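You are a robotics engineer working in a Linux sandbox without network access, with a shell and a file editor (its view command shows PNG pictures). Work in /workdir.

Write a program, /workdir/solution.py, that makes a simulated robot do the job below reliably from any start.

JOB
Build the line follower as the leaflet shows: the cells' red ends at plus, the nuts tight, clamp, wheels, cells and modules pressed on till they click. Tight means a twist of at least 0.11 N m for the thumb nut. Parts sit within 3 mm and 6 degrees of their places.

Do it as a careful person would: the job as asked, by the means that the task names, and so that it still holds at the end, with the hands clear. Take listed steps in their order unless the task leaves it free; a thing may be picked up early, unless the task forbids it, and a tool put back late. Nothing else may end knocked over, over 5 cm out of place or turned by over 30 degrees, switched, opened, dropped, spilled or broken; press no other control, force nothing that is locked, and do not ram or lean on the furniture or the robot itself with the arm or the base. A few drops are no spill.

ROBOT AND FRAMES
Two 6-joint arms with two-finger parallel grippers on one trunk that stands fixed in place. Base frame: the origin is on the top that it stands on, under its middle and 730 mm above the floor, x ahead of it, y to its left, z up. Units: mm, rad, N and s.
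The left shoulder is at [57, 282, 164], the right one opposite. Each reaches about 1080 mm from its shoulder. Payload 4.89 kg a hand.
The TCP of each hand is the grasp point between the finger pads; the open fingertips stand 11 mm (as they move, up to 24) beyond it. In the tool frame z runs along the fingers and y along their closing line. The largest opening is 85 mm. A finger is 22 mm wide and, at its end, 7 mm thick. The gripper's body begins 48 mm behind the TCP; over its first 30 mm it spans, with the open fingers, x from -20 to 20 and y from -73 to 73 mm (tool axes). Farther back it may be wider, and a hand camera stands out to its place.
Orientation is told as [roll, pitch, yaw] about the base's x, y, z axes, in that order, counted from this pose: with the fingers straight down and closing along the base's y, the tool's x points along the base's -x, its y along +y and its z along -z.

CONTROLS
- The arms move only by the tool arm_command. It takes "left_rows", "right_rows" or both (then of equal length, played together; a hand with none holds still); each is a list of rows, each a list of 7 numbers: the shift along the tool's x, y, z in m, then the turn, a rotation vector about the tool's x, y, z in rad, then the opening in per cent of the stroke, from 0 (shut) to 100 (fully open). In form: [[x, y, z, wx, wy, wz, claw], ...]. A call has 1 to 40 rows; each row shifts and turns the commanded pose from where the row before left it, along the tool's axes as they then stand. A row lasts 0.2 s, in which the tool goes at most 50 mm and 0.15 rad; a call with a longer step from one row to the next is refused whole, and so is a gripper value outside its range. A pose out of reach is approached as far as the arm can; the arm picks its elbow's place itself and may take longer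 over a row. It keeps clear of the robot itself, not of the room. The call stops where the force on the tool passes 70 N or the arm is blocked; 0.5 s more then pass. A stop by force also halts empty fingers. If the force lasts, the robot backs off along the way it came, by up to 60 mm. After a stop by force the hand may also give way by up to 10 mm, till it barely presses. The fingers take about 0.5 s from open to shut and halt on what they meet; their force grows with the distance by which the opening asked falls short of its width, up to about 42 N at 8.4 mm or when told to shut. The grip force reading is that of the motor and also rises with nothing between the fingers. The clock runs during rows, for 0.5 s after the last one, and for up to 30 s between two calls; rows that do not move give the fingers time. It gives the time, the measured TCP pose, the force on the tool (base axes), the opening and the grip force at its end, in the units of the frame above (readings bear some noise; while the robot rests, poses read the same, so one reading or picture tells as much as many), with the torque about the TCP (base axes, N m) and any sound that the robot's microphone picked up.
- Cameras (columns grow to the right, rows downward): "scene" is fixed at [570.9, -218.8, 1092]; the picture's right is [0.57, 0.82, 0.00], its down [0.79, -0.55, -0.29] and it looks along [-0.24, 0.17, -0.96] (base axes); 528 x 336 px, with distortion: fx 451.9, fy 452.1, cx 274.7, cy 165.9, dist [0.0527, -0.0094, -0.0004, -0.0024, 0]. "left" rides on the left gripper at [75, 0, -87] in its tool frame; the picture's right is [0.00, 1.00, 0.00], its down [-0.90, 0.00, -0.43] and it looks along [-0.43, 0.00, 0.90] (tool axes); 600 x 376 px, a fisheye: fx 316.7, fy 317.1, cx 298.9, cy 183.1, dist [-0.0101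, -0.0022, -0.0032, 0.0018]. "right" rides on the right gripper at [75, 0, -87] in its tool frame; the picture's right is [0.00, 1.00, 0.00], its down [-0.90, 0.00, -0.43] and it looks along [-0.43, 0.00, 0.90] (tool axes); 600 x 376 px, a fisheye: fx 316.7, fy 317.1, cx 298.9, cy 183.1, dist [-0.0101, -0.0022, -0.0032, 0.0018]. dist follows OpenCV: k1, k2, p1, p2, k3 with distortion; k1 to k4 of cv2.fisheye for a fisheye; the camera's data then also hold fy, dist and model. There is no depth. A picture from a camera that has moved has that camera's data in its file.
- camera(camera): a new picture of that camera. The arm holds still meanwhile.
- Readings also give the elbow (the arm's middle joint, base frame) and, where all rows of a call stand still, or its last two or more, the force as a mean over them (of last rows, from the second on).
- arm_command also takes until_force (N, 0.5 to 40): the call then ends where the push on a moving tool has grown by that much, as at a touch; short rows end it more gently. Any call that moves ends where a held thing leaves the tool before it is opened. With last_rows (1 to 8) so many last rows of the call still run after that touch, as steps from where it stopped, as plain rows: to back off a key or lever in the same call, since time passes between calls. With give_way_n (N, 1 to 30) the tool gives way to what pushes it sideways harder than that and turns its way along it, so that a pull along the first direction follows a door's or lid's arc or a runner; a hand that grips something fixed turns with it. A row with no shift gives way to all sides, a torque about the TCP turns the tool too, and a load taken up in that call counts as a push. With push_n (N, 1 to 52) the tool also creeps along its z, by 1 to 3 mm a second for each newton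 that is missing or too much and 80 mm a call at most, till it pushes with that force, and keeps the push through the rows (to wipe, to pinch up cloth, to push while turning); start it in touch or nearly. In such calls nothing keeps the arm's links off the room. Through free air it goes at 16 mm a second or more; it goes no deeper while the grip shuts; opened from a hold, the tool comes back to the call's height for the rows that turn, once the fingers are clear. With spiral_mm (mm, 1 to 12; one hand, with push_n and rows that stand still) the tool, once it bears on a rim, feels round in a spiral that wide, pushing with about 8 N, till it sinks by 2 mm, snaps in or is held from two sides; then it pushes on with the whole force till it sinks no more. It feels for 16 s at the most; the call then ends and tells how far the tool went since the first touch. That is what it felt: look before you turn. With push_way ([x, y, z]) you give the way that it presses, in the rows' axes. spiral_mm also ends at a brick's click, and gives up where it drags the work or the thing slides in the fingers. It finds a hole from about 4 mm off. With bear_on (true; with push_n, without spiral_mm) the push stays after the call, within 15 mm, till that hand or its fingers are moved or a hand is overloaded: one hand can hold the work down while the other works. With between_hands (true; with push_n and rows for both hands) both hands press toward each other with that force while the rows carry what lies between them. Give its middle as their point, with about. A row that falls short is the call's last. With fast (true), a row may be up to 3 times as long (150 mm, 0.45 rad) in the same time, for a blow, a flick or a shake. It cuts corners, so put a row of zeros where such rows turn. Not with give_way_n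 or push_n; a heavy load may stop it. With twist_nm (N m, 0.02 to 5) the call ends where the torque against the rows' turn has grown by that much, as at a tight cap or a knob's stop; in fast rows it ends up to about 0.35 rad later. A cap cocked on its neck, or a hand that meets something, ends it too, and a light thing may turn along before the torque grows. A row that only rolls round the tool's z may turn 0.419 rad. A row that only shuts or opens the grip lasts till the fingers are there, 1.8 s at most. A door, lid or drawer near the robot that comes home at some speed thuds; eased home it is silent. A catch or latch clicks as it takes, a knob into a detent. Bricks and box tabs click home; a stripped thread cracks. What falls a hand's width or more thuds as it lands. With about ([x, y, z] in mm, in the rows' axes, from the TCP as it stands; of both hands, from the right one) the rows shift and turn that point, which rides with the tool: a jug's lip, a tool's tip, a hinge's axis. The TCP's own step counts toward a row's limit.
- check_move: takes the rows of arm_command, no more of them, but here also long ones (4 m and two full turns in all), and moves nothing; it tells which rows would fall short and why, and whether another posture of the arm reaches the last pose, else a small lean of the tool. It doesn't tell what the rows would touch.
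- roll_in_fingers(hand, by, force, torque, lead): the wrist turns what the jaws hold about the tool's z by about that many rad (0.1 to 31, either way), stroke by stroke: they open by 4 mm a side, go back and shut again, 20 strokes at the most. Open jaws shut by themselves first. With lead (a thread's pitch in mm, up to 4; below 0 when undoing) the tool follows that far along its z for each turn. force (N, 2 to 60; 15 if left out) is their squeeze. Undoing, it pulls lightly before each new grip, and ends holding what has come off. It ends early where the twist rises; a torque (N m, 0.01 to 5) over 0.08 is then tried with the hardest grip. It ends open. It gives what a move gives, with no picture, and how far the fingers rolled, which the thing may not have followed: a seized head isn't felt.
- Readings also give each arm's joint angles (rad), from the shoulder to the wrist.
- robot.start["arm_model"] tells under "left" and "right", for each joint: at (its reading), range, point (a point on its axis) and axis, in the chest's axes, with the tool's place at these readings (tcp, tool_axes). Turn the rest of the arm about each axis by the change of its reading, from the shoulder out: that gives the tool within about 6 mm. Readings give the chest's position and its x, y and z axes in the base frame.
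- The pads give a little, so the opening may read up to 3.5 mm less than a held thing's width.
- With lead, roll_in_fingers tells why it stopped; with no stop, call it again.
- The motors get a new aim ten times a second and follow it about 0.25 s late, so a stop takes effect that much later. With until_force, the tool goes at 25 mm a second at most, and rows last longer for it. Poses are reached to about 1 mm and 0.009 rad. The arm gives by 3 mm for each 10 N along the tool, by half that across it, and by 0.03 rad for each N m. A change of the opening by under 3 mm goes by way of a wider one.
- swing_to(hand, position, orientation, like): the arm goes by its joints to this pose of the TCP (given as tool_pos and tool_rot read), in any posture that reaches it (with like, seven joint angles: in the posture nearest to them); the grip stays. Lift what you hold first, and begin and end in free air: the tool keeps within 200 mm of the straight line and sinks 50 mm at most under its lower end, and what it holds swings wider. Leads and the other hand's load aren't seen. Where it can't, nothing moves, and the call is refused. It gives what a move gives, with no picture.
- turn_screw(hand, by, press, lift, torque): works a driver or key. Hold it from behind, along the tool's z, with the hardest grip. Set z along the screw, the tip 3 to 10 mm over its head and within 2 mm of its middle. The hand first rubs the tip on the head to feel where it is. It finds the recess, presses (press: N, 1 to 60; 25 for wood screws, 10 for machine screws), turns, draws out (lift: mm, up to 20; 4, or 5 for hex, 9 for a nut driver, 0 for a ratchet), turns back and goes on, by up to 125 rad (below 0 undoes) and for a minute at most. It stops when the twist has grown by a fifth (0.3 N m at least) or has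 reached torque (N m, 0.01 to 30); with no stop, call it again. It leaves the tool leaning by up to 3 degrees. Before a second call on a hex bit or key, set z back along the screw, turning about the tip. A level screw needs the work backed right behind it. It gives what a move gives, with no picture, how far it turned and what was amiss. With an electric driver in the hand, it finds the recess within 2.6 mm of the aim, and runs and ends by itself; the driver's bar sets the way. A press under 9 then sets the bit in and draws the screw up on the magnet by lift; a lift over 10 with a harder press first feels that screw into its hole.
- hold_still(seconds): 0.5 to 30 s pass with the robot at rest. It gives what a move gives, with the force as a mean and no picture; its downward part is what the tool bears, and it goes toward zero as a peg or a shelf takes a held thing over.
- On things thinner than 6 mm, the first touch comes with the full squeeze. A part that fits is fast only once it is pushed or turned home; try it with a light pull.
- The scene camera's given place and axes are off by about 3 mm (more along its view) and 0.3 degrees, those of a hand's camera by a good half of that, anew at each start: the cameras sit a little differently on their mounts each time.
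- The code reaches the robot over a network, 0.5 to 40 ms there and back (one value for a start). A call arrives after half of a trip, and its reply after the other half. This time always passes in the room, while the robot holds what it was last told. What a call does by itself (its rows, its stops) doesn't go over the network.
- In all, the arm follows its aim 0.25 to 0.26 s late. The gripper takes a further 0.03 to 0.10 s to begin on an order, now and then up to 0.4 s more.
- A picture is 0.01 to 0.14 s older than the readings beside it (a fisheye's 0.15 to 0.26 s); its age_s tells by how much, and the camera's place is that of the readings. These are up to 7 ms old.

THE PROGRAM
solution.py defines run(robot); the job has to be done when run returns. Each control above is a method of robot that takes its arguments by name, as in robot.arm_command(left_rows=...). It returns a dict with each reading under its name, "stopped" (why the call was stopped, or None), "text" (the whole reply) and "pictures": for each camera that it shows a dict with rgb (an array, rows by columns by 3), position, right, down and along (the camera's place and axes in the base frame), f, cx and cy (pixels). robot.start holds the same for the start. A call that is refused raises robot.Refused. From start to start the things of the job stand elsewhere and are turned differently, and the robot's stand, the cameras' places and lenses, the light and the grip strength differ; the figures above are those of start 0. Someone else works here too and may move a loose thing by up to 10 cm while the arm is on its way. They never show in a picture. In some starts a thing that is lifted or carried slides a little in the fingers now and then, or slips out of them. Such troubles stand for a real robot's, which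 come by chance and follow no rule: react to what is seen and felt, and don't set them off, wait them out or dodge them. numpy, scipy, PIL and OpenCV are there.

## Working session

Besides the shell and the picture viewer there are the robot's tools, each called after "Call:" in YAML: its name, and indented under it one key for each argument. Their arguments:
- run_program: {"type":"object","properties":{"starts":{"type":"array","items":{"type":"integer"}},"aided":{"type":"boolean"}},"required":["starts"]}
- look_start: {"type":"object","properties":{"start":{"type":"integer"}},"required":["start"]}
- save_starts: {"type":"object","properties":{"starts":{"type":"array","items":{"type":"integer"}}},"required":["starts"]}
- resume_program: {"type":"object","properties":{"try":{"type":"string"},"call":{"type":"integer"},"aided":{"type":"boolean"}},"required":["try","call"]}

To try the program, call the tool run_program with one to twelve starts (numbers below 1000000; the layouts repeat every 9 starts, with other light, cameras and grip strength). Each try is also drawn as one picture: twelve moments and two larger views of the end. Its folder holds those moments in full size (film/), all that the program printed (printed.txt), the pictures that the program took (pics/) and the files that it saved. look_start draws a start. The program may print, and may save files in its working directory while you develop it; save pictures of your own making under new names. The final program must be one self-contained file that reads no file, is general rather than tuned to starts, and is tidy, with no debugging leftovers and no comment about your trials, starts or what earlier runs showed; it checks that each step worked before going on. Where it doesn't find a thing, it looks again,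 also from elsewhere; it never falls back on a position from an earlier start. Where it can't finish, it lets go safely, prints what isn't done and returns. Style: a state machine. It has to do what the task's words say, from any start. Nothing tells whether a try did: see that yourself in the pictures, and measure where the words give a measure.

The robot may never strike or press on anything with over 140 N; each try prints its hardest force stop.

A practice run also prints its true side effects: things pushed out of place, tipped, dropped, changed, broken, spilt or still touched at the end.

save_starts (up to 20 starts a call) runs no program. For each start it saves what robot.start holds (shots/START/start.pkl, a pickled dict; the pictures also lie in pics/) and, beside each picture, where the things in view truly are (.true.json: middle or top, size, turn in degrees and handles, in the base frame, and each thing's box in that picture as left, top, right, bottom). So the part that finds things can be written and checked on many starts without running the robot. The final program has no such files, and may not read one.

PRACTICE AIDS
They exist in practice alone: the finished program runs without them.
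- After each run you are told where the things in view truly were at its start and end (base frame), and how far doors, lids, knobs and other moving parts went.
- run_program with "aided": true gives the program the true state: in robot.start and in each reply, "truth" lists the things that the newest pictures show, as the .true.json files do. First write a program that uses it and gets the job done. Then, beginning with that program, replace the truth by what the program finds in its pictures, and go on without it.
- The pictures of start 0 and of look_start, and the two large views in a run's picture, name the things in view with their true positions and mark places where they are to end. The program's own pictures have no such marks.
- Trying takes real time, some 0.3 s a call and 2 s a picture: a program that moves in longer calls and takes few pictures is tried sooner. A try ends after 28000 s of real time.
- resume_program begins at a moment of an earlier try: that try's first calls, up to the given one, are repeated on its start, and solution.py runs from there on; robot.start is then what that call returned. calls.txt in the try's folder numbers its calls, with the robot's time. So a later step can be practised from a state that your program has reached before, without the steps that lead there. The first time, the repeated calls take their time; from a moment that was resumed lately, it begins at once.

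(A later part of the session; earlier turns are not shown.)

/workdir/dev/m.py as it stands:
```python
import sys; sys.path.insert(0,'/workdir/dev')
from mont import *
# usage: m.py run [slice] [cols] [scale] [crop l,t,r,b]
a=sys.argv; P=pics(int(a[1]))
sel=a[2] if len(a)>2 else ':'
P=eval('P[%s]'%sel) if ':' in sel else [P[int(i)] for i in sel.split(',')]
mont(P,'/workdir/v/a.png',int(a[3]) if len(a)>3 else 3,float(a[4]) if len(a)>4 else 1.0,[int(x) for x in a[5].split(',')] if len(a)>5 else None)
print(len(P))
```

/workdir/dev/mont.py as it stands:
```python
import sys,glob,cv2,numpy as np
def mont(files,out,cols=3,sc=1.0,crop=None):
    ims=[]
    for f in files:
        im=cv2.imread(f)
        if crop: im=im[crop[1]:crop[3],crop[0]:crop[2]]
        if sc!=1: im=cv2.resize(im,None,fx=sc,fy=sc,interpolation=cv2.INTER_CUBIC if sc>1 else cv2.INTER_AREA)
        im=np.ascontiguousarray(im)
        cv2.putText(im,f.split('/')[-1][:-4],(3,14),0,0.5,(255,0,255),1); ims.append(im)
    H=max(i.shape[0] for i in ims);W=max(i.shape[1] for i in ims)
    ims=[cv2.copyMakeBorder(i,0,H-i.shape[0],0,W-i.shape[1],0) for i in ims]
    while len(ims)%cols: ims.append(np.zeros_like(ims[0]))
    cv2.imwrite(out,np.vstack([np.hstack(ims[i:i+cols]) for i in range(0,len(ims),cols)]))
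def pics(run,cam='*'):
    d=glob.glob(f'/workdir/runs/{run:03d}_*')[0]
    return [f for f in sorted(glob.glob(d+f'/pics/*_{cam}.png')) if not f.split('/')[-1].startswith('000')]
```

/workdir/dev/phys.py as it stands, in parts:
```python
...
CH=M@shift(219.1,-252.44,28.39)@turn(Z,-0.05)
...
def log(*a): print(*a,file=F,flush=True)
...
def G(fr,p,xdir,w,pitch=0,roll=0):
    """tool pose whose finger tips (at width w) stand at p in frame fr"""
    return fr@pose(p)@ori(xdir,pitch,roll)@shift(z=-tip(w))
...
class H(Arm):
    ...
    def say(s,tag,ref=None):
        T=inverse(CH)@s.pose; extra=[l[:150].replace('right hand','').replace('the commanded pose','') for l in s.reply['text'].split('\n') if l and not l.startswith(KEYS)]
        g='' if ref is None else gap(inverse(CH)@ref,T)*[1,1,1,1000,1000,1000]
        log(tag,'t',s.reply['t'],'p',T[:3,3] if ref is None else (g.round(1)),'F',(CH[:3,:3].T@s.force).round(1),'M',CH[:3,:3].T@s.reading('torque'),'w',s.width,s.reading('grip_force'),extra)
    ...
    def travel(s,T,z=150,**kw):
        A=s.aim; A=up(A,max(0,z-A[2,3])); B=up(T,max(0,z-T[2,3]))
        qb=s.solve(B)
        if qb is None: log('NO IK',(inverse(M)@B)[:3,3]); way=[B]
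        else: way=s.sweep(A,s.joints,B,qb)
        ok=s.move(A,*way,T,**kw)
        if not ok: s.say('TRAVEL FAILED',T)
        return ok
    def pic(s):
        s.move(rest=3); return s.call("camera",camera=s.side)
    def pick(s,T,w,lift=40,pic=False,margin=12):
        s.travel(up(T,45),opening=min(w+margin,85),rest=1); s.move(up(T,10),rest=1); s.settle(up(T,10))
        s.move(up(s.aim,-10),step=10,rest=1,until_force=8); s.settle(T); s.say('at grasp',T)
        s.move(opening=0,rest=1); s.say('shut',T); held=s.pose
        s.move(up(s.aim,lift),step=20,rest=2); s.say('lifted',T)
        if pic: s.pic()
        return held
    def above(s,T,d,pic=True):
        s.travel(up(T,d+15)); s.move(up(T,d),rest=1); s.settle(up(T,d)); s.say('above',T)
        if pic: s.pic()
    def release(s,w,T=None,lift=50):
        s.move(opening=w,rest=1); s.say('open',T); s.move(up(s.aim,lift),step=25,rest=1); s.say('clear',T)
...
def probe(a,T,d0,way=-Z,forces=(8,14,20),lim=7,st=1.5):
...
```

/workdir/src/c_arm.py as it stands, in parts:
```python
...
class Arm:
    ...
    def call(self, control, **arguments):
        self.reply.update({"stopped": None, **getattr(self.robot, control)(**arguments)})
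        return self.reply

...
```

```bash
cd /workdir; cat runs/014*/log.txt | cut -c1-330; python dev/m.py 14 -14: 5 .8 80,0,520,376
```

```text
WHEEL regrip
at grasp t 520.6 p [-0.4 -0.5  0.2 -4.  -7.   4.5] F [ 0.2 -0.1 -0.8] M [-0.01 -0.01  0.03] w 68.5 0.1 []
shut t 522.1 p [-0.2 -0.2  0.4 -4.  -7.   4.5] F [ 0.8  0.4 -0.8] M [-0.    0.04  0.02] w 55.7 41.9 []
lifted t 523.2 p [-0.2 -0.2  0.4 -4.  -7.   4.5] F [-0.7 -0.1  0.7] M [-0.01  0.02  0.  ] w 55.7 41.5 []
  in t 524.1 p [-1.1 -0.2  0.5 -4.  -7.   4.5] F [1.2 1.2 0. ] M [ 0.02 -0.04 -0.03] w 55.7 41.5 []
  push 8 t 525.3 p [ -3.2  -0.    0.7  -4.  -10.    6.5] F [5.  2.3 3.2] M [0.01 0.   0.  ] w 55.7 41.4 ['heard: snap']
open t 526.6 p [ -3.2  -0.    0.6  -4.  -10.    6.5] F [ 0.3  0.1 -0.2] M [ 0.03 -0.03 -0.01] w 66.7 0.0 []
clear t 527.7 p [-3.9  0.1 49.7 -4.  -2.   6.5] F [ 0.1 -0.5  0.1] M [0.01 0.01 0.02] w 66.7 0.1 []
CELL press
  in t 531.5 p [-1.2  0.6 17.2  0.   7.  -2.5] F [ 0.1 -0.1 -0.6] M [ 0.01 -0.01  0.01] w 0.0 34.1 []
  in t 532.5 p [-1.1  0.6 14.   0.   7.  -2.5] F [ 0.6 -1.   0.4] M [-0.01 -0.    0.03] w 0.0 34.0 []
  in t 533.4 p [-1.3  0.3 11.6  0.   7.  -2.5] F [ 0.4 -0.2 -0.3] M [-0.04 -0.01  0.01] w 0.0 33.6 []
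  in t 534.3 p [-1.3  0.5  8.4  0.   7.  -2.5] F [0.1 0.6 0.2] M [-0.01 -0.    0.01] w 0.0 34.2 []
  in t 535.3 p [-1.3  0.3  4.9  0.   7.  -2.5] F [-0.4 -1.   0.3] M [ 0.01 -0.01  0.  ] w 0.0 34.5 []
  in t 536.2 p [-1.2  0.5  2.   0.   7.  -2.5] F [-0.3  1.  -1. ] M [-0.03  0.01 -0.01] w 0.0 34.0 []
  in t 537.1 p [-0.9 -0.4 -0.1  0.   5.  -2.5] F [-1.2  1.1  2. ] M [-0.01 -0.01  0.02] w 0.0 31.7 []
  push 8 t 538.3 p [-0.8 -0.4 -0.3  0.   7.  -2.5] F [-2.4 -0.4  8. ] M [-0.    0.08 -0.03] w 0.0 31.6 []
  push 14 t 539.4 p [-0.7 -0.5 -0.5  0.   5.  -2.5] F [-4.7  1.4 16.1] M [-0.01  0.06 -0.03] w 0.0 31.8 []
  push 20 t 540.5 p [-0.7 -0.5 -0.6  0.   4.  -2.5] F [-3.   2.2 20.3] M [ 0.08  0.06 -0.05] w 0.0 31.9 []
  push 30 t 541.6 p [-0.7 -0.5 -0.8  0.   4.  -2.5] F [-6.6  2.5 31.1] M [0.06 0.14 0.  ] w 0.0 31.4 []
PILLAR
at grasp t 555.4 p [ 0.2 -0.2  0.2 -1.9  0.   4.4] F [-0.4  1.3  0.3] M [ 0.02 -0.01 -0.02] w 28.0 0.0 []
shut t 556.4 p [ 0.1 -0.1  0.2 -1.9  0.   4.4] F [-0.1  0.7 -0.9] M [0.01 0.02 0.01] w 13.7 42.1 []
lifted t 557.7 p [-0.7 -0.3 40.9 -1.9  0.   4.4] F [-0.1  0.6 -0.1] M [ 0.01  0.01 -0.03] w 13.7 41.7 []
above t 565.5 p [-0.1  0.6 49.8  4.6  0.   2.6] F [ 0.1 -0.6  0. ] M [-0.01 -0.02  0.  ] w 13.7 41.8 []
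down t 568.8 p [-0.5 -0.9  1.5  4.6  0.   2.6] F [ 0.5  0.1 -1.1] M [0.01 0.01 0.  ] w 13.7 42.0 []
open t 569.7 p [-0.5 -0.9  1.5  4.6  0.   2.6] F [ 0.1  0.1 -0.9] M [-0.01  0.01  0.01] w 22.5 0.0 []
clear t 570.9 p [-0.  -0.5 51.3  4.6 -2.   2.6] F [0.5 0.1 0. ] M [-0.    0.03 -0.03] w 22.5 0.0 []
DECK
at grasp t 583.5 p [ 0.  -0.2  0.2  1.9  2.   0.9] F [-0.6  0.5  1. ] M [0.01 0.01 0.  ] w 47.3 0.1 []
shut t 584.5 p [ 0.  -0.2  0.3 -6.5  2.   2.2] F [-0.3  0.1  0.5] M [-0.12 -0.06 -0.03] w 36.1 41.2 []
lifted t 586.2 p [ 0.1  0.1 70.7 -4.6 -2.   1.5] F [-0.1  0.2  0.2] M [-0.01  0.02 -0.01] w 36.1 41.3 []
above t 595.1 p [ 0.4 -0.8 13.3  2.8  3.   3.3] F [ 1.   0.  -1.1] M [ 0.   -0.04 -0.05] w 36.1 42.0 []
  in t 597.2 p [ 0.2 -0.8 11.1  2.8  3.   3.3] F [-0.5  0.4 -1.3] M [-0.03  0.01 -0.02] w 36.1 41.9 []
  in t 598.2 p [-0.4  0.   8.9  4.6 -2.   2.6] F [-1.  -0.1 -1. ] M [0.03 0.06 0.01] w 36.1 41.7 []
  in t 599.1 p [-0.3  0.1  6.7  2.8 -4.   3.4] F [-1.1 -1.2 -0.8] M [-0.02  0.04  0.13] w 36.1 42.3 []
  in t 600.0 p [-0.5  0.2  4.7  3.7 -3.   1. ] F [-0.6 -0.4 -1.1] M [-0.01  0.02  0.  ] w 36.1 42.0 []
  in t 601.0 p [-0.7  0.   2.8  3.7 -3.   1. ] F [-0.2  0.4 -0.5] M [-0.03 -0.    0.02] w 36.1 42.5 []
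  in t 601.9 p [-0.7  0.   0.6  3.7 -3.   1. ] F [ 0.8  0.4 -0.9] M [ 0.02  0.01 -0.05] w 36.1 41.8 []
  in t 602.8 p [-0.7  0.2 -0.1 -4.6  0.   1.3] F [-1.1 -0.   3.4] M [-0.26  0.12  0.01] w 36.1 41.2 []
  in t 603.7 p [-0.7  0.2 -0.2 -4.6  0.   1.3] F [-2.3  0.1  8.5] M [-0.27  0.13  0.01] w 36.1 41.9 []
  push 8 t 604.9 p [-0.7  0.2 -0.2 -4.6 -2.   1.3] F [-1.   1.   6.4] M [-0.24  0.16  0.01] w 36.1 42.4 []
open t 607.4 p [-0.6  0.2 -0.2 -4.6 -2.   1.3] F [ 0.2  0.1 -1. ] M [-0.01  0.01 -0.01] w 43.7 0.1 []
clear t 608.5 p [-1.  -0.1 47.1  3.7  0.   1. ] F [ 0.4  0.1 -0.1] M [0.03 0.   0.02] w 43.7 0.0 []
NUT
TRAVEL FAILED t 612.2 p [-0.2 -0.7 -4.2  9.   0.   1.6] F [ 0.3 -0.6 -0.3] M [-0.01 -0.01  0.  ] w 33.9 0.0 []
at grasp t 621.0 p [ 0.1  0.2  0.  -0.   2.   1.6] F [-0.8  0.2  0.4] M [ 0.01  0.   -0.01] w 33.9 0.0 []
shut t 622.0 p [-0.   0.2  0.   2.  -7.   1.6] F [ 1.1 -0.2 -0.1] M [ 0.01  0.01 -0.03] w 22.4 41.8 []
lifted t 623.3 p [ 0.5  0.6 38.9  2.  -7.   1.6] F [-0.4  0.4  0. ] M [ 0.04 -0.02  0.  ] w 22.4 42.0 []
above t 631.8 p [ 0.1  0.4 10.8 -2.   5.  -2.5] F [-0.6 -0.1 -0.5] M [-0.03 -0.    0.02] w 22.4 41.9 []
  in t 633.9 p [ 0.2  0.3  9.1 -2.   5.  -2.5] F [-0.8 -0.6  0. ] M [ 0.02 -0.02 -0.01] w 22.4 41.8 []
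  in t 634.9 p [ 0.3  0.1  7.1 -2.   5.  -2.5] F [0.2 0.1 0.7] M [-0.04  0.02 -0.03] w 22.4 41.5 []
  in t 635.8 p [ 0.2  0.   5.  -2.   5.  -2.5] F [ 0.1 -0.2  0. ] M [-0.01 -0.02  0.02] w 22.4 41.6 []
  in t 636.7 p [ 0.1  0.2  3.6  0.   5.  -2.5] F [-1.4 -0.6  2.4] M [0.04 0.   0.  ] w 22.4 41.8 []
  in t 637.6 p [ 0.1  0.2  3.5  0.   5.  -2.5] F [-1.9  0.1  5.2] M [ 0.06  0.04 -0.01] w 22.4 41.9 []
  push 5 t 638.8 p [ 0.1  0.2  3.5  0.   5.  -2.5] F [-1.3  0.6  5.3] M [ 0.07  0.01 -0.03] w 22.4 41.8 []
rolled t 698.6 p [    1.2    -0.3     2.4    -7.7     2.9 -2790.5] F [ 0.5 -0.4  1. ] M [ 0.01 -0.01  0.03] w 34.1 0.0 ['fingers rolled: 18.5', 'strokes: 7']
right_tool_rot: [-0.003, -0.005, -2.006]
right_force: [0.6, 0.1, 1.0]
right_mean force: [0.1, -0.19, -0.04]
right_torque: [0.01, 0.0, 0.03]
right_gripper_width: 34.1
right_grip_force: 0.0
right_joint angles: [0.559, 0.19, 0.0, 2.028, 2.213, 1.571, 2.564]
right_elbow: [122.9, -372.3, 580.0]
chest position: [0.0, 0.2, 164.0]
chest axes: [[1.0, 0.0, 0.0], [0.0, 1.0, 0.0], [0.0, 0.0, 1.0]]
fingers rolled: 18.5
strokes: 7 [0.56 0.19 2.03 2.21 1.57 2.56]
rolled t 765.8 p [    0.5    -1.      1.6    -8.      4.4 -2807.5] F [ 0.  -0.1  0.3] M [ 0.   -0.03  0.02] w 34.2 0.0 ['fingers rolled: 18.85', 'strokes: 7']
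ht_tool_rot: [-0.004, -0.005, -2.023]
right_force: [0.1, -0.1, 0.3]
right_mean force: [-0.12, -0.01, 0.16]
right_torque: [0.02, -0.02, 0.02]
right_gripper_width: 34.2
right_grip_force: 0.0
right_joint angles: [0.559, 0.19, 0.0, 2.03, 2.215, 1.571, 2.58]
right_elbow: [122.9, -372.3, 580.0]
chest position: [0.0, 0.2, 164.0]
chest axes: [[1.0, 0.0, 0.0], [0.0, 1.0, 0.0], [0.0, 0.0, 1.0]]
fingers rolled: 18.85
strokes: 7 [0.56 0.19 2.03 2.21 1.57 2.58]
rolled t 785.9 p [   0.7   -0.6    1.9   -2.2    5.4 -322.5] F [-0.4 -0.8 -0.3] M [-0.02  0.02  0.01] w 32.8 0.0 ['fingers rolled: 0.367', 'strokes: 2', 'stopped: the twist at the wrist rose to the torque asked for']
, -0.3]
right_mean force: [-0.05, -0.1, -0.07]
right_torque: [-0.03, 0.0, 0.01]
right_gripper_width: 32.8
right_grip_force: 0.0
right_joint angles: [0.56, 0.19, 0.0, 2.03, 2.217, 1.574, 0.098]
right_elbow: [122.9, -372.3, 580.0]
chest position: [0.0, 0.2, 164.0]
chest axes: [[1.0, 0.0, 0.0], [0.0, 1.0, 0.0], [0.0, 0.0, 1.0]]
fingers rolled: 0.367
strokes: 2
stopped: the twist at the wrist rose to the torque asked for [0.56 0.19 2.03 2.22 1.57 0.1 ]
open t 787.1 p [   0.7   -0.6    1.8   -2.2    5.4 -322.5] F [ 0.4  0.  -0.3] M [-0.03 -0.    0.03] w 33.9 0.1 []
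clear t 788.3 p [   0.9   -0.3   52.3   -2.2    5.4 -322.5] F [ 0.8  0.  -0.5] M [-0.01  0.01 -0.03] w 33.9 0.1 []
NUT
at grasp t 793.8 p [ 0.   0.2 -0.3  2.  -2.   1.6] F [ 0.3  0.  -0.5] M [-0.02 -0.02  0.01] w 33.9 0.1 []
shut t 794.8 p [ 0.   0.2 -0.1  2.  -2.   1.6] F [ 0.6 -0.1  1.4] M [-0.04 -0.    0.02] w 22.3 42.4 []
lifted t 796.3 p [ 0.2  0.5 39.9  2.  -2.   1.6] F [-0.   0.3 -0.4] M [ 0.01 -0.01 -0.02] w 22.3 41.8 []
above t 805.8 p [ 0.   0.3 10.9 -0.   2.   2.5] F [-0.6 -0.3 -0.4] M [ 0.02 -0.02 -0.03] w 22.3 43.0 []
  in t 807.9 p [ 0.   0.3  8.9 -0.   2.   2.5] F [ 0.1  0.  -0.3] M [ 0.01 -0.01  0.03] w 22.3 42.1 []
  in t 808.8 p [-0.1  0.4  7.2 -0.   2.   2.5] F [-0.2  0.5 -0.2] M [-0.01  0.01  0.03] w 22.3 42.4 []
  in t 809.7 p [-0.3  0.2  5.2 -0.   4.   2.5] F [-0.9 -0.2  0. ] M [-0.01 -0.01  0.  ] w 22.3 41.6 []
  in t 810.6 p [-0.7  0.2  4.3 -0.   2.   2.5] F [-1.4 -1.   3.6] M [-0.02  0.01 -0.02] w 22.3 41.6 []
  in t 811.6 p [-0.7  0.2  4.3 -0.   2.   2.5] F [-1.7  0.6  7.4] M [0.03 0.01 0.  ] w 22.3 41.8 []
  push 5 t 812.7 p [-0.7  0.2  4.3 -0.   2.   2.5] F [-1.3  0.2  5.8] M [-0.02  0.05 -0.03] w 22.3 41.8 []
rolled t 872.7 p [   -0.7    -0.4     2.1   -13.1    23.3 -2629.5] F [-0.6 -0.5 -0.2] M [-0.01 -0.01 -0.01] w 34.3 0.1 ['fingers rolled: 18.326', 'strokes: 7']
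_tool_rot: [-0.019, -0.005, -1.845]
right_force: [-0.1, -0.8, -0.2]
right_mean force: [0.01, 0.06, -0.13]
right_torque: [0.0, -0.02, -0.01]
right_gripper_width: 34.3
right_grip_force: 0.1
right_joint angles: [0.855, 0.108, 0.0, 2.128, 2.224, 1.557, 2.7]
right_elbow: [82.9, -380.6, 586.8]
chest position: [0.0, 0.2, 164.0]
chest axes: [[1.0, 0.0, 0.0], [0.0, 1.0, 0.0], [0.0, 0.0, 1.0]]
fingers rolled: 18.326
strokes: 7 [0.85 0.11 2.13 2.22 1.56 2.7 ]
rolled t 940.5 p [    0.      0.2     2.7     5.9     4.3 -2638.5] F [-0.3  0.1 -1. ] M [-0.01 -0.01  0.03] w 34.2 0.0 ['fingers rolled: 18.85', 'strokes: 7']
ht_tool_rot: [-0.002, 0.005, -1.854]
right_force: [-0.3, -0.1, -1.0]
right_mean force: [-0.13, 0.05, 0.12]
right_torque: [0.0, -0.01, 0.03]
right_gripper_width: 34.2
right_grip_force: 0.0
right_joint angles: [0.86, 0.103, 0.0, 2.135, 2.243, 1.567, 2.714]
right_elbow: [86.1, -380.1, 588.6]
chest position: [0.0, 0.2, 164.0]
chest axes: [[1.0, 0.0, 0.0], [0.0, 1.0, 0.0], [0.0, 0.0, 1.0]]
fingers rolled: 18.85
strokes: 7 [0.86 0.1  2.13 2.24 1.57 2.71]
rolled t 961.8 p [ -0.6   0.4   2.4   2.    6.2 714.5] F [-0.1  0.1  0. ] M [0.02 0.01 0.03] w 32.7 0.1 ['fingers rolled: 0.559', 'strokes: 2', 'stopped: the twist at the wrist rose to the torque asked for']
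 0.0]
right_mean force: [0.01, -0.07, 0.04]
right_torque: [0.01, 0.02, 0.03]
right_gripper_width: 32.7
right_grip_force: 0.1
right_joint angles: [0.864, 0.106, 0.0, 2.129, 2.231, 1.571, -0.635]
right_elbow: [85.0, -380.2, 586.8]
chest position: [0.0, 0.2, 164.0]
chest axes: [[1.0, 0.0, 0.0], [0.0, 1.0, 0.0], [0.0, 0.0, 1.0]]
fingers rolled: 0.559
strokes: 2
stopped: the twist at the wrist rose to the torque asked for [ 0.86  0.11  2.13  2.23  1.57 -0.64]
open t 963.1 p [ -0.6   0.4   2.4   2.    6.2 714.5] F [-0.4  0.4  0.4] M [-0.04 -0.    0.  ] w 34.0 0.1 []
clear t 964.2 p [ -0.2   0.7  52.    0.5   4.5 714.5] F [-0.2 -0.6  0.6] M [-0.01 -0.04 -0.02] w 34.0 0.1 []
14
```

View /workdir/v/a.png

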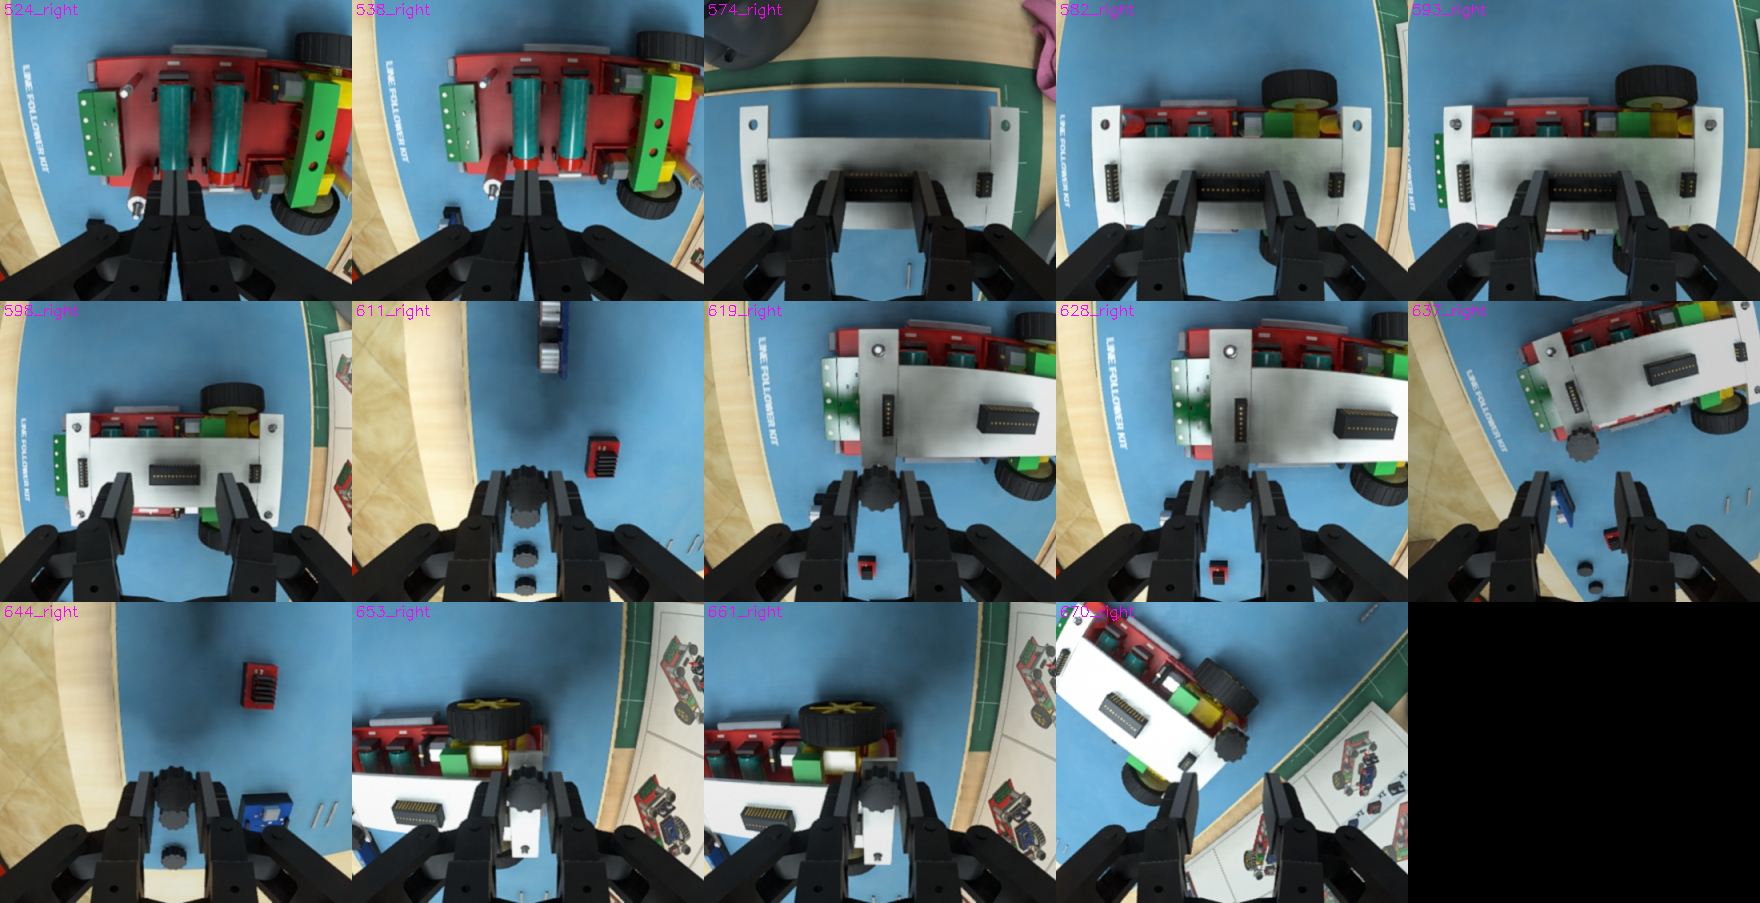

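```bash
cd /workdir; tail -1 runs/014*/calls.txt; cat > solution.py <<'E'
import sys; sys.path.insert(0,'/workdir/dev')
from phys import *
def run(robot):
    a=H(robot,'right')
    for i,(u,(x,y)) in enumerate(((513.3,(-34,-65.7)),(565.6,(34,82.3)))):
        log('NUT')
        g=G(M,(u,-385.3,9+5),180,22)
        a.pick(g,22)
        T=G(CH,(x-.5+2*i,y-.4,40+5),180,22)
        a.above(T,11,pic=False)
        probe(a,T,11,forces=(5,),lim=4,st=3)
        for k in range(3):
            a.call('roll_in_fingers',hand='right',by=31,force=15,torque=0.2,lead=0.7); a.aim=a.pose; a.opening=a.width; a.say('rolled',T)
            if 'stopped' in a.reply['text']: break
        log({k:v for k,v in a.reply.items() if not k.startswith(('left','right','chest','text','pic','truth'))})
        if i:
            for tq in (.2,.3,.4,.6):
                a.call('roll_in_fingers',hand='right',by=2,force=15,torque=tq,lead=0.7); a.aim=a.pose; a.opening=a.width; a.say('again %.2f'%tq,T)
        a.release(34,T)
    log('SONAR')
    a.pick(G(M,(334.2,-370.3-1.7,9+13),180,12),12,pic=True,margin=14)
    T=G(CH,(-.5,-60.7-1.7-.3,40+13),180,12)
    a.above(T,11); probe(a,T,11); a.pic(); a.release(22,T); a.pic()
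    log('DRIVER')
    a.pick(G(M,(414,-332.7,9+3),180,19.5),19.5,pic=True)
    T=G(CH,(-.5,68.3-.3,40+3),180,19.5)
    a.above(T,11); probe(a,T,11); a.pic(); a.release(28,T); a.pic()
    log('CTL')
    a.pick(G(M,(529.5,-312.4,9+3),180,40),40,pic=True)
    T=G(CH,(-.5,8.3-.3,40+3),90,40)
    a.above(T,15); probe(a,T,15); a.pic(); a.release(50,T); a.pic()
    for xd in (90,180,-90):
        a.travel(G(CH,(0,0,110),xd,85,pitch=-10),opening=85); a.pic()
E
```

```text
611 965.3 s camera
```

Call:
resume_program:
  try: "014_start0"
  call: 611
  aided: true

```text
start 0: the program ran to its end; ended at 1346 s after 172 calls; force stops 0; side effects: none; picture: runs/015_start0/film.png
truly, at the start (base frame, mm): drive motor middle [203.0, -171.0, 20.0], turned 135.0 degrees; drive motor middle [482.0, 108.0, 20.0], turned 135.0 degrees; top deck middle [81.0, -209.0, 17.0], turned 45.0 degrees; deck pillar middle [173.0, -350.0, 27.0], turned 45.0 degrees; deck pillar middle [210.0, -313.0, 27.0], turned 45.0 degrees; deck pillar middle [247.0, -276.0, 27.0], turned 45.0 degrees; deck pillar middle [284.0, -240.0, 27.0], turned 45.0 degrees; motor clamp middle [468.0, 281.0, 14.0], turned 45.0 degrees; drive wheel middle [125.0, -100.0, 37.0], turned 135.0 degrees; drive wheel middle [411.0, 186.0, 37.0], turned 135.0 degrees; robot cell middle [508.0, 242.0, 18.0], turned 45.0 degrees; robot cell middle [547.0, 203.0, 18.0], turned -135.0 degrees; line sensor middle [336.0, -187.0, 15.0], turned 45.0 degrees; thumb nut middle [562.0, 18.0, 16.0], turned 45.0 degrees; thumb nut middle [599.0, 54.0, 16.0], turned 45.0 degrees; thumb nut middle [636.0, 91.0, 16.0], turned 45.0 degrees
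truly, at the end (base frame, mm): drive motor middle [279.0, -24.0, 39.0], turned 135.0 degrees; drive motor middle [335.0, 32.0, 39.0], turned 135.0 degrees; top deck middle [329.0, -18.0, 71.0], turned 45.0 degrees; deck pillar middle [300.0, 59.0, 46.0], turned -57.0 degrees; deck pillar middle [252.0, 11.0, 46.0], turned 41.0 degrees; motor clamp middle [307.0, 4.0, 57.0], turned 45.0 degrees; drive wheel middle [253.0, -22.0, 38.0], turned 135.0 degrees; drive wheel middle [333.0, 58.0, 38.0], turned 136.0 degrees; robot cell middle [344.0, -33.0, 39.0], turned 45.0 degrees; robot cell middle [366.0, -55.0, 39.0], turned 45.0 degrees; line sensor middle [398.0, -87.0, 34.0], turned 44.0 degrees; thumb nut middle [405.0, -46.0, 75.0], turned 18.0 degrees; thumb nut middle [599.0, 55.0, 16.0], turned 45.0 degrees; thumb nut middle [357.0, -94.0, 75.0], turned 18.0 degrees; thumb nut middle [300.0, 59.0, 75.0], turned -20.0 degrees; robot controller middle [329.0, -18.0, 79.0], turned 45.0 degrees
```

```bash
cd /workdir; cat runs/015*/log.txt | cut -c1-230; python dev/m.py 15 -15: 5 .8 80,0,520,376
```

```text
NUT
at grasp t 841.6 p [ 0.1 -0.1  0.3 -2.  -2.   0.6] F [ 0.2 -1.1  0.1] M [ 0.01 -0.02  0.02] w 33.9 0.1 []
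shut t 842.6 p [ 0.1 -0.1  0.2 -2.  -2.   0.6] F [-0.5  0.8 -0.5] M [-0.01 -0.    0.01] w 22.5 42.2 []
lifted t 844.1 p [ 0.8 -0.5 39.7 -2.  -2.   0.6] F [ 0.1 -0.1 -0.4] M [-0.01  0.04  0.01] w 22.5 41.7 []
above t 852.2 p [-0.1 -0.4 11.1 -3.   7.  -7.5] F [-0.7 -0.1  0.2] M [ 0.01 -0.04  0.01] w 22.5 42.0 []
  in t 853.2 p [-0.5 -0.3  8.  -3.   7.  -7.5] F [ 0.3 -0.6 -0.3] M [-0.04 -0.   -0.01] w 22.5 41.8 []
  in t 854.1 p [-0.1 -0.5  5.4 -4.   5.  -8.5] F [ 1.3 -0.4 -0.3] M [-0.01 -0.06 -0.01] w 22.5 41.9 []
  in t 855.0 p [ 0.5 -0.5  4.  -2.   5.  -8.5] F [ 0.9 -0.6  2.8] M [ 0.08 -0.01  0.02] w 22.5 42.1 []
  in t 856.0 p [ 0.4 -0.5  4.  -2.   5.  -8.5] F [ 1.1  1.8 12.9] M [0.11 0.02 0.02] w 22.5 41.7 []
  push 5 t 857.1 p [ 0.4 -0.5  4.  -2.   4.  -8.5] F [2.5 0.8 5.2] M [ 0.08 -0.02 -0.01] w 22.5 41.4 []
rolled t 916.1 p [    1.3    -0.5     2.5    10.7    -2.1 -2974.5] F [0.1 0.6 0.2] M [ 0.01 -0.01  0.01] w 34.3 0.2 ['fingers rolled: 18.675', 'strokes: 7']
rolled t 982.7 p [    1.1    -0.2     1.3     5.9   -17.5 -2983.5] F [ 0.  -0.1 -0.2] M [-0.01  0.01  0.02] w 34.3 0.0 ['fingers rolled: 18.85', 'strokes: 7']
rolled t 1001.9 p [   1.1    0.     1.1   -8.3  -12.5 -492.6] F [-0.8 -0.6  0.4] M [-0.02  0.01  0.02] w 34.3 0.0 ['fingers rolled: 0.367', 'strokes: 2', 'stopped: the twist at the wrist rose to the torque asked for']
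{'stopped': 'the twist at the wrist rose to the torque asked for', 't': 1001.9, 'taken': '', 'arm_model': {'left': {'at': [0.01902, -0.673, 0.0, 2.39721, 2.22442, 1.58005, 0.01676], 'range': [[-2.96706, 2.96706], [-1.65806, 1.9547
open t 1002.6 p [   1.1    0.     1.1   -8.3  -12.5 -492.6] F [0.4 0.6 0.5] M [-0.02  0.01 -0.03] w 34.3 0.0 []
clear t 1003.7 p [   0.9   -0.3   51.9   -8.8  -14.4 -492.6] F [-0.   0.1  0.5] M [ 0.01 -0.04 -0.03] w 34.3 0.0 []
NUT
at grasp t 1016.8 p [-0.1 -0.1  0.1  1.   2.   7.6] F [-0.8  0.4  0.3] M [ 0.04 -0.01  0.01] w 34.3 0.0 []
shut t 1017.7 p [-0.1 -0.1  0.1  1.   2.   7.6] F [-0.3 -0.7  0.2] M [ 0.    0.   -0.03] w 22.4 41.9 []
lifted t 1019.1 p [-0.2  0.1 40.7  1.   2.   7.6] F [ 0.4  0.2 -0.3] M [0.02 0.01 0.02] w 22.4 41.4 []
above t 1027.5 p [-0.5 -0.3 11.8 -5.  -2.  -0.5] F [-0.1 -0.8  0.2] M [-0.04  0.03  0.  ] w 22.4 42.3 []
  in t 1028.4 p [-0.5 -0.5  8.7 -5.  -2.  -0.5] F [0.6 0.5 0.1] M [ 0.01 -0.01  0.01] w 22.4 41.6 []
  in t 1029.3 p [-0.7 -0.1  5.7 -5.  -2.  -0.5] F [ 0.2  0.4 -0.4] M [-0.02 -0.01  0.02] w 22.4 42.0 []
  in t 1030.2 p [-0.4 -0.1  4.  -3.  -2.  -0.5] F [-2.4  0.1  5.2] M [ 0.07 -0.01 -0.02] w 22.4 41.9 []
  push 5 t 1031.4 p [-0.4 -0.1  4.  -3.  -2.  -2.5] F [-1.9  0.1  5.5] M [0.03 0.01 0.  ] w 22.4 41.3 []
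rolled t 1091.2 p [   -0.3     0.2     3.2    -7.7     7.8 -2632.5] F [-0.1 -0.7 -0.5] M [-0.02 -0.04  0.04] w 34.1 0.1 ['fingers rolled: 18.326', 'strokes: 7']
rolled t 1157.6 p [   -1.2     0.3     0.7    11.6    -6.9 -2644.5] F [ 0.3 -0.3 -0.4] M [0.01 0.02 0.04] w 34.1 0.1 ['fingers rolled: 18.85', 'strokes: 7']
rolled t 1178.8 p [ -1.2   0.3   1.1  -2.7  -8.3 609.5] F [ 0.1 -0.1  0.3] M [ 0.    0.   -0.03] w 34.1 0.1 ['fingers rolled: 0.82', 'strokes: 2', 'stopped: the twist at the wrist rose to the torque asked for']
{'stopped': 'the twist at the wrist rose to the torque asked for', 't': 1178.8, 'taken': '', 'arm_model': {'left': {'at': [0.01902, -0.673, 0.0, 2.39721, 2.22442, 1.58005, 0.01676], 'range': [[-2.96706, 2.96706], [-1.65806, 1.9547
again 0.20 t 1189.7 p [ -1.2   0.1   1.2  -3.4  -6.3 579.5] F [-0.3  0.4 -0.2] M [0.01 0.01 0.02] w 34.1 0.0 ['fingers rolled: 0.035', 'strokes: 2', 'stopped: the twist at the wrist rose to the torque asked for']
again 0.30 t 1200.5 p [ -1.    0.1   1.1  -1.   -5.3 400.5] F [ 0.1  0.9 -0.2] M [-0.01 -0.03  0.  ] w 34.2 0.1 ['fingers rolled: 0.035', 'strokes: 2', 'stopped: the twist at the wrist rose to the torque asked for']
again 0.40 t 1211.5 p [ -0.7  -0.2   0.8  -2.4  -4.4 288.5] F [ 0.4  0.6 -0.3] M [ 0.03 -0.01 -0.03] w 34.2 0.1 ['fingers rolled: 0.035', 'strokes: 2', 'stopped: the twist at the wrist rose to the torque asked for']
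again 0.60 t 1220.8 p [    0.7     0.5     0.6    -2.     -6.3 -1707.5] F [ 0.  -0.3 -0.7] M [-0.01 -0.02  0.  ] w 33.1 0.0 ['fingers rolled: 2.007', 'strokes: 2']
open t 1221.5 p [    0.7     0.5     0.6    -2.     -6.3 -1707.5] F [ 0.1 -0.4 -0.1] M [ 0.03  0.03 -0.01] w 33.1 0.1 []
clear t 1222.6 p [    0.3     0.4    50.5    -2.     -6.3 -1707.5] F [-0.2  0.5 -0.6] M [-0.01 -0.03 -0.01] w 33.1 0.0 []
SONAR
at grasp t 1234.9 p [-0.1 -0.  -0.2  2.   2.  -2.4] F [ 0.7 -0.6  0.7] M [0.01 0.04 0.  ] w 26.3 0.1 []
shut t 1235.8 p [-0.1 -0.  -0.3  2.   2.  -2.4] F [-0.1 -0.8  1.5] M [-0.    0.03  0.  ] w 13.5 41.6 []
lifted t 1237.1 p [-0.2  0.1 39.6  2.   2.  -2.4] F [ 1.1 -0.1 -0.3] M [-0.    0.03  0.02] w 13.5 41.9 []
above t 1242.1 p [ 0.1 -0.1 10.8 -2.  -4.  -0.5] F [-0.5 -0.2  0.7] M [-0.01  0.05  0.  ] w 13.5 41.8 []
  in t 1244.2 p [ 0.  -0.2  9.7 -2.  -4.  -0.5] F [ 0.3  0.  -0.5] M [-0.04  0.01  0.  ] w 13.5 41.6 []
  in t 1245.1 p [ 0.2 -0.   8.2 -2.  -4.  -0.5] F [ 0.1  0.7 -0.8] M [-0.03 -0.   -0.01] w 13.5 42.5 []
  in t 1246.0 p [ 0.2 -0.6  6.6 -4.  -4.  -0.5] F [-0.1 -1.6  0.7] M [-0.08  0.05 -0.02] w 13.5 41.4 []
  in t 1246.9 p [-0.  -0.8  5.7 -5.  -3.  -0.5] F [-0.6 -2.6  2. ] M [-0.12 -0.02 -0.02] w 13.5 41.9 []
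  in t 1247.9 p [ 0.  -0.4  4.5 -4.  -3.  -0.5] F [-0.4 -0.5  3.1] M [-0.08  0.05  0.  ] w 13.5 42.3 []
  in t 1248.8 p [ 0.  -0.3  4.  -7.  -3.  -1.5] F [-0.4 -3.1  4.2] M [-0.12  0.01 -0.01] w 13.5 41.8 []
  in t 1249.7 p [ 0.  -0.4  2.7 -7.  -5.  -1.5] F [ 0.1 -3.5  6.2] M [-0.13  0.01  0.  ] w 13.5 41.9 []
  in t 1250.7 p [ 0.  -0.6  0.9 -7.  -5.  -1.5] F [ 0.2 -3.7  6.8] M [-0.08  0.01 -0.01] w 13.5 41.7 []
  push 8 t 1251.8 p [ 0.  -0.6 -0.1 -7.  -5.  -1.5] F [-0.2 -3.9  5.1] M [-0.12  0.02 -0.02] w 13.5 41.5 ['heard: snap']
open t 1254.3 p [-0.  -0.5 -0.2 -7.  -5.  -1.5] F [0.7 0.4 0.2] M [0.03 0.   0.  ] w 22.4 0.1 []
clear t 1255.6 p [ 0.2  0.5 47.4  2.  -4.  -0.5] F [-0.1  0.4  0.9] M [-0.02  0.05 -0.01] w 22.4 0.0 []
DRIVER
TRAVEL FAILED t 1259.3 p [-0.2  1.1 -3.9  8.   2.  -1.4] F [-0.6 -0.6  0.1] M [-0.02  0.01  0.01] w 31.0 0.1 []
at grasp t 1270.4 p [-0.2 -0.3  0.3 -3.   0.  -5.4] F [ 0.3 -0.7  0.6] M [0.   0.   0.03] w 31.7 0.0 []
shut t 1271.3 p [-0.2 -0.3  0.2 -3.   0.  -5.4] F [-0.4 -0.2  0.1] M [-0.04 -0.01  0.02] w 19.8 41.6 []
lifted t 1272.7 p [-0.1  0.  40.  -3.   0.  -5.4] F [ 0.6 -0.3 -0.3] M [-0.03 -0.01  0.03] w 19.8 41.6 []
above t 1281.6 p [-0.2  0.1 10.8  2.  -5.   3.5] F [-0.5  0.2  0. ] M [ 0.01  0.03 -0.03] w 19.8 41.8 []
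  in t 1283.7 p [-0.2  0.1  9.7  2.  -5.   3.5] F [-0.   0.1  0.3] M [-0.01  0.02  0.01] w 19.8 42.5 []
  in t 1284.6 p [-0.3  0.2  7.7  2.  -5.   3.5] F [-0.3 -0.3  0.1] M [0.02 0.02 0.  ] w 19.8 41.1 []
  in t 1285.6 p [-0.2  0.2  6.6  2.  -5.   3.5] F [-0.4  0.3 -0.4] M [-0.01  0.01 -0.02] w 19.8 41.8 []
  in t 1286.5 p [-0.  -0.3  5.7  0.  -7.   2.5] F [ 0.8 -2.3  2.6] M [-0.01 -0.   -0.02] w 19.8 41.6 []
  in t 1287.4 p [ 0.5 -0.7  4.8 -5.  -5.   2.5] F [ 3.  -1.9  0.5] M [-0.03 -0.08  0.02] w 19.8 42.1 []
  in t 1288.3 p [ 0.6 -0.6  3.9 -7.  -7.   2.4] F [ 3.  -2.8  3.5] M [-0.05 -0.11 -0.04] w 19.8 41.7 []
  in t 1289.3 p [ 0.6 -0.6  3.  -7.  -6.   2.5] F [ 2.2 -2.3  4.9] M [-0.09 -0.06 -0.01] w 19.8 42.3 []
  in t 1290.2 p [ 0.7 -0.8  2.2 -7.  -6.   2.5] F [ 1.4 -2.   6.1] M [-0.06 -0.01 -0.02] w 19.8 41.5 []
  push 8 t 1291.3 p [ 0.7 -0.8  1.7 -7.  -6.   2.5] F [ 0.7 -2.   7.3] M [-0.08 -0.04  0.  ] w 19.8 41.8 []
  push 14 t 1292.5 p [ 0.6 -0.8 -0.8 -7.  -4.   2.5] F [ 0.6 -2.2 11.5] M [-0.08  0.07  0.01] w 19.8 41.8 ['heard: snap']
open t 1295.0 p [ 0.6 -0.8 -0.7 -7.  -4.   2.5] F [-0.6 -0.5  0.5] M [-0.01 -0.02  0.  ] w 28.3 0.0 []
clear t 1296.1 p [-0.7 -0.1 44.3 -7.  -4.   2.5] F [-0.2 -0.5  0. ] M [-0.01  0.03 -0.02] w 28.3 0.1 []
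CTL
at grasp t 1311.3 p [-0.8 -0.4  0.   0.  -2.   3.6] F [ 0.  -0.1 -0.1] M [-0.01 -0.01  0.  ] w 52.4 0.2 []
shut t 1312.7 p [-0.8 -0.4  0.1  0.  -2.   3.6] F [ 0.1 -0.4 -0.4] M [0.04 0.01 0.01] w 40.2 41.8 []
lifted t 1314.0 p [-0.1 -1.2 39.1  0.  -2.   3.6] F [ 0.3 -0.1 -1.3] M [0. 0. 0.] w 40.2 42.0 []
above t 1320.8 p [-0.1  0.1 14.6 -0.  -1.  -2.7] F [ 0.4 -0.3 -0.5] M [ 0.05 -0.01  0.02] w 40.2 40.9 []
  in t 1322.9 p [ 0.  -0.1 13.5 -0.  -1.  -2.7] F [-0.4  0.4  0.1] M [0.01 0.01 0.  ] w 40.2 41.2 []
  in t 1323.8 p [ 0.  -0.1 12.4 -0.  -1.  -2.7] F [0.1 0.6 0.7] M [-0.04 -0.01  0.  ] w 40.2 41.2 []
  in t 1324.7 p [-0.  -0.1 10.4 -0.  -1.  -2.7] F [-0.4  0.3 -0.8] M [-0.01 -0.01 -0.03] w 40.2 41.8 []
  in t 1325.7 p [ 0.  -0.1 10.2 -2.  -3.  -2.7] F [-0.7  0.1  2.3] M [ 0.01 -0.04  0.  ] w 40.2 41.7 []
  in t 1326.6 p [-0.  -0.1 10.1 -0.  -7.  -2.7] F [0.6 0.6 7.1] M [ 0.03 -0.1   0.  ] w 40.2 41.9 []
  push 8 t 1327.7 p [-0.1 -0.2 10.1 -2.  -7.  -2.7] F [-0.3 -0.   7. ] M [ 0.01 -0.08  0.02] w 40.2 41.5 []
  push 14 t 1328.8 p [ 0.3 -0.2  9.9 -2.  -7.  -2.7] F [-2.8  1.3 15.4] M [-0.01 -0.04  0.03] w 40.2 41.1 []
  push 20 t 1330.0 p [ 1.2  0.5 -0.5 -0.  -6.  -0.7] F [ 4.9  5.2 10.5] M [-0.15  0.19  0.06] w 40.2 41.7 ['heard: snap']
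open t 1332.5 p [ 1.2  0.4 -0.5 -1.  -4.  -0.7] F [-0.1  0.4 -0.3] M [-0.01  0.04 -0.04] w 50.1 0.0 []
clear t 1333.6 p [-0.4 -0.6 45.3  7.   2.  -0.7] F [-0.6  0.4 -0.4] M [-0.06 -0.01  0.  ] w 50.1 0.0 []
15
```

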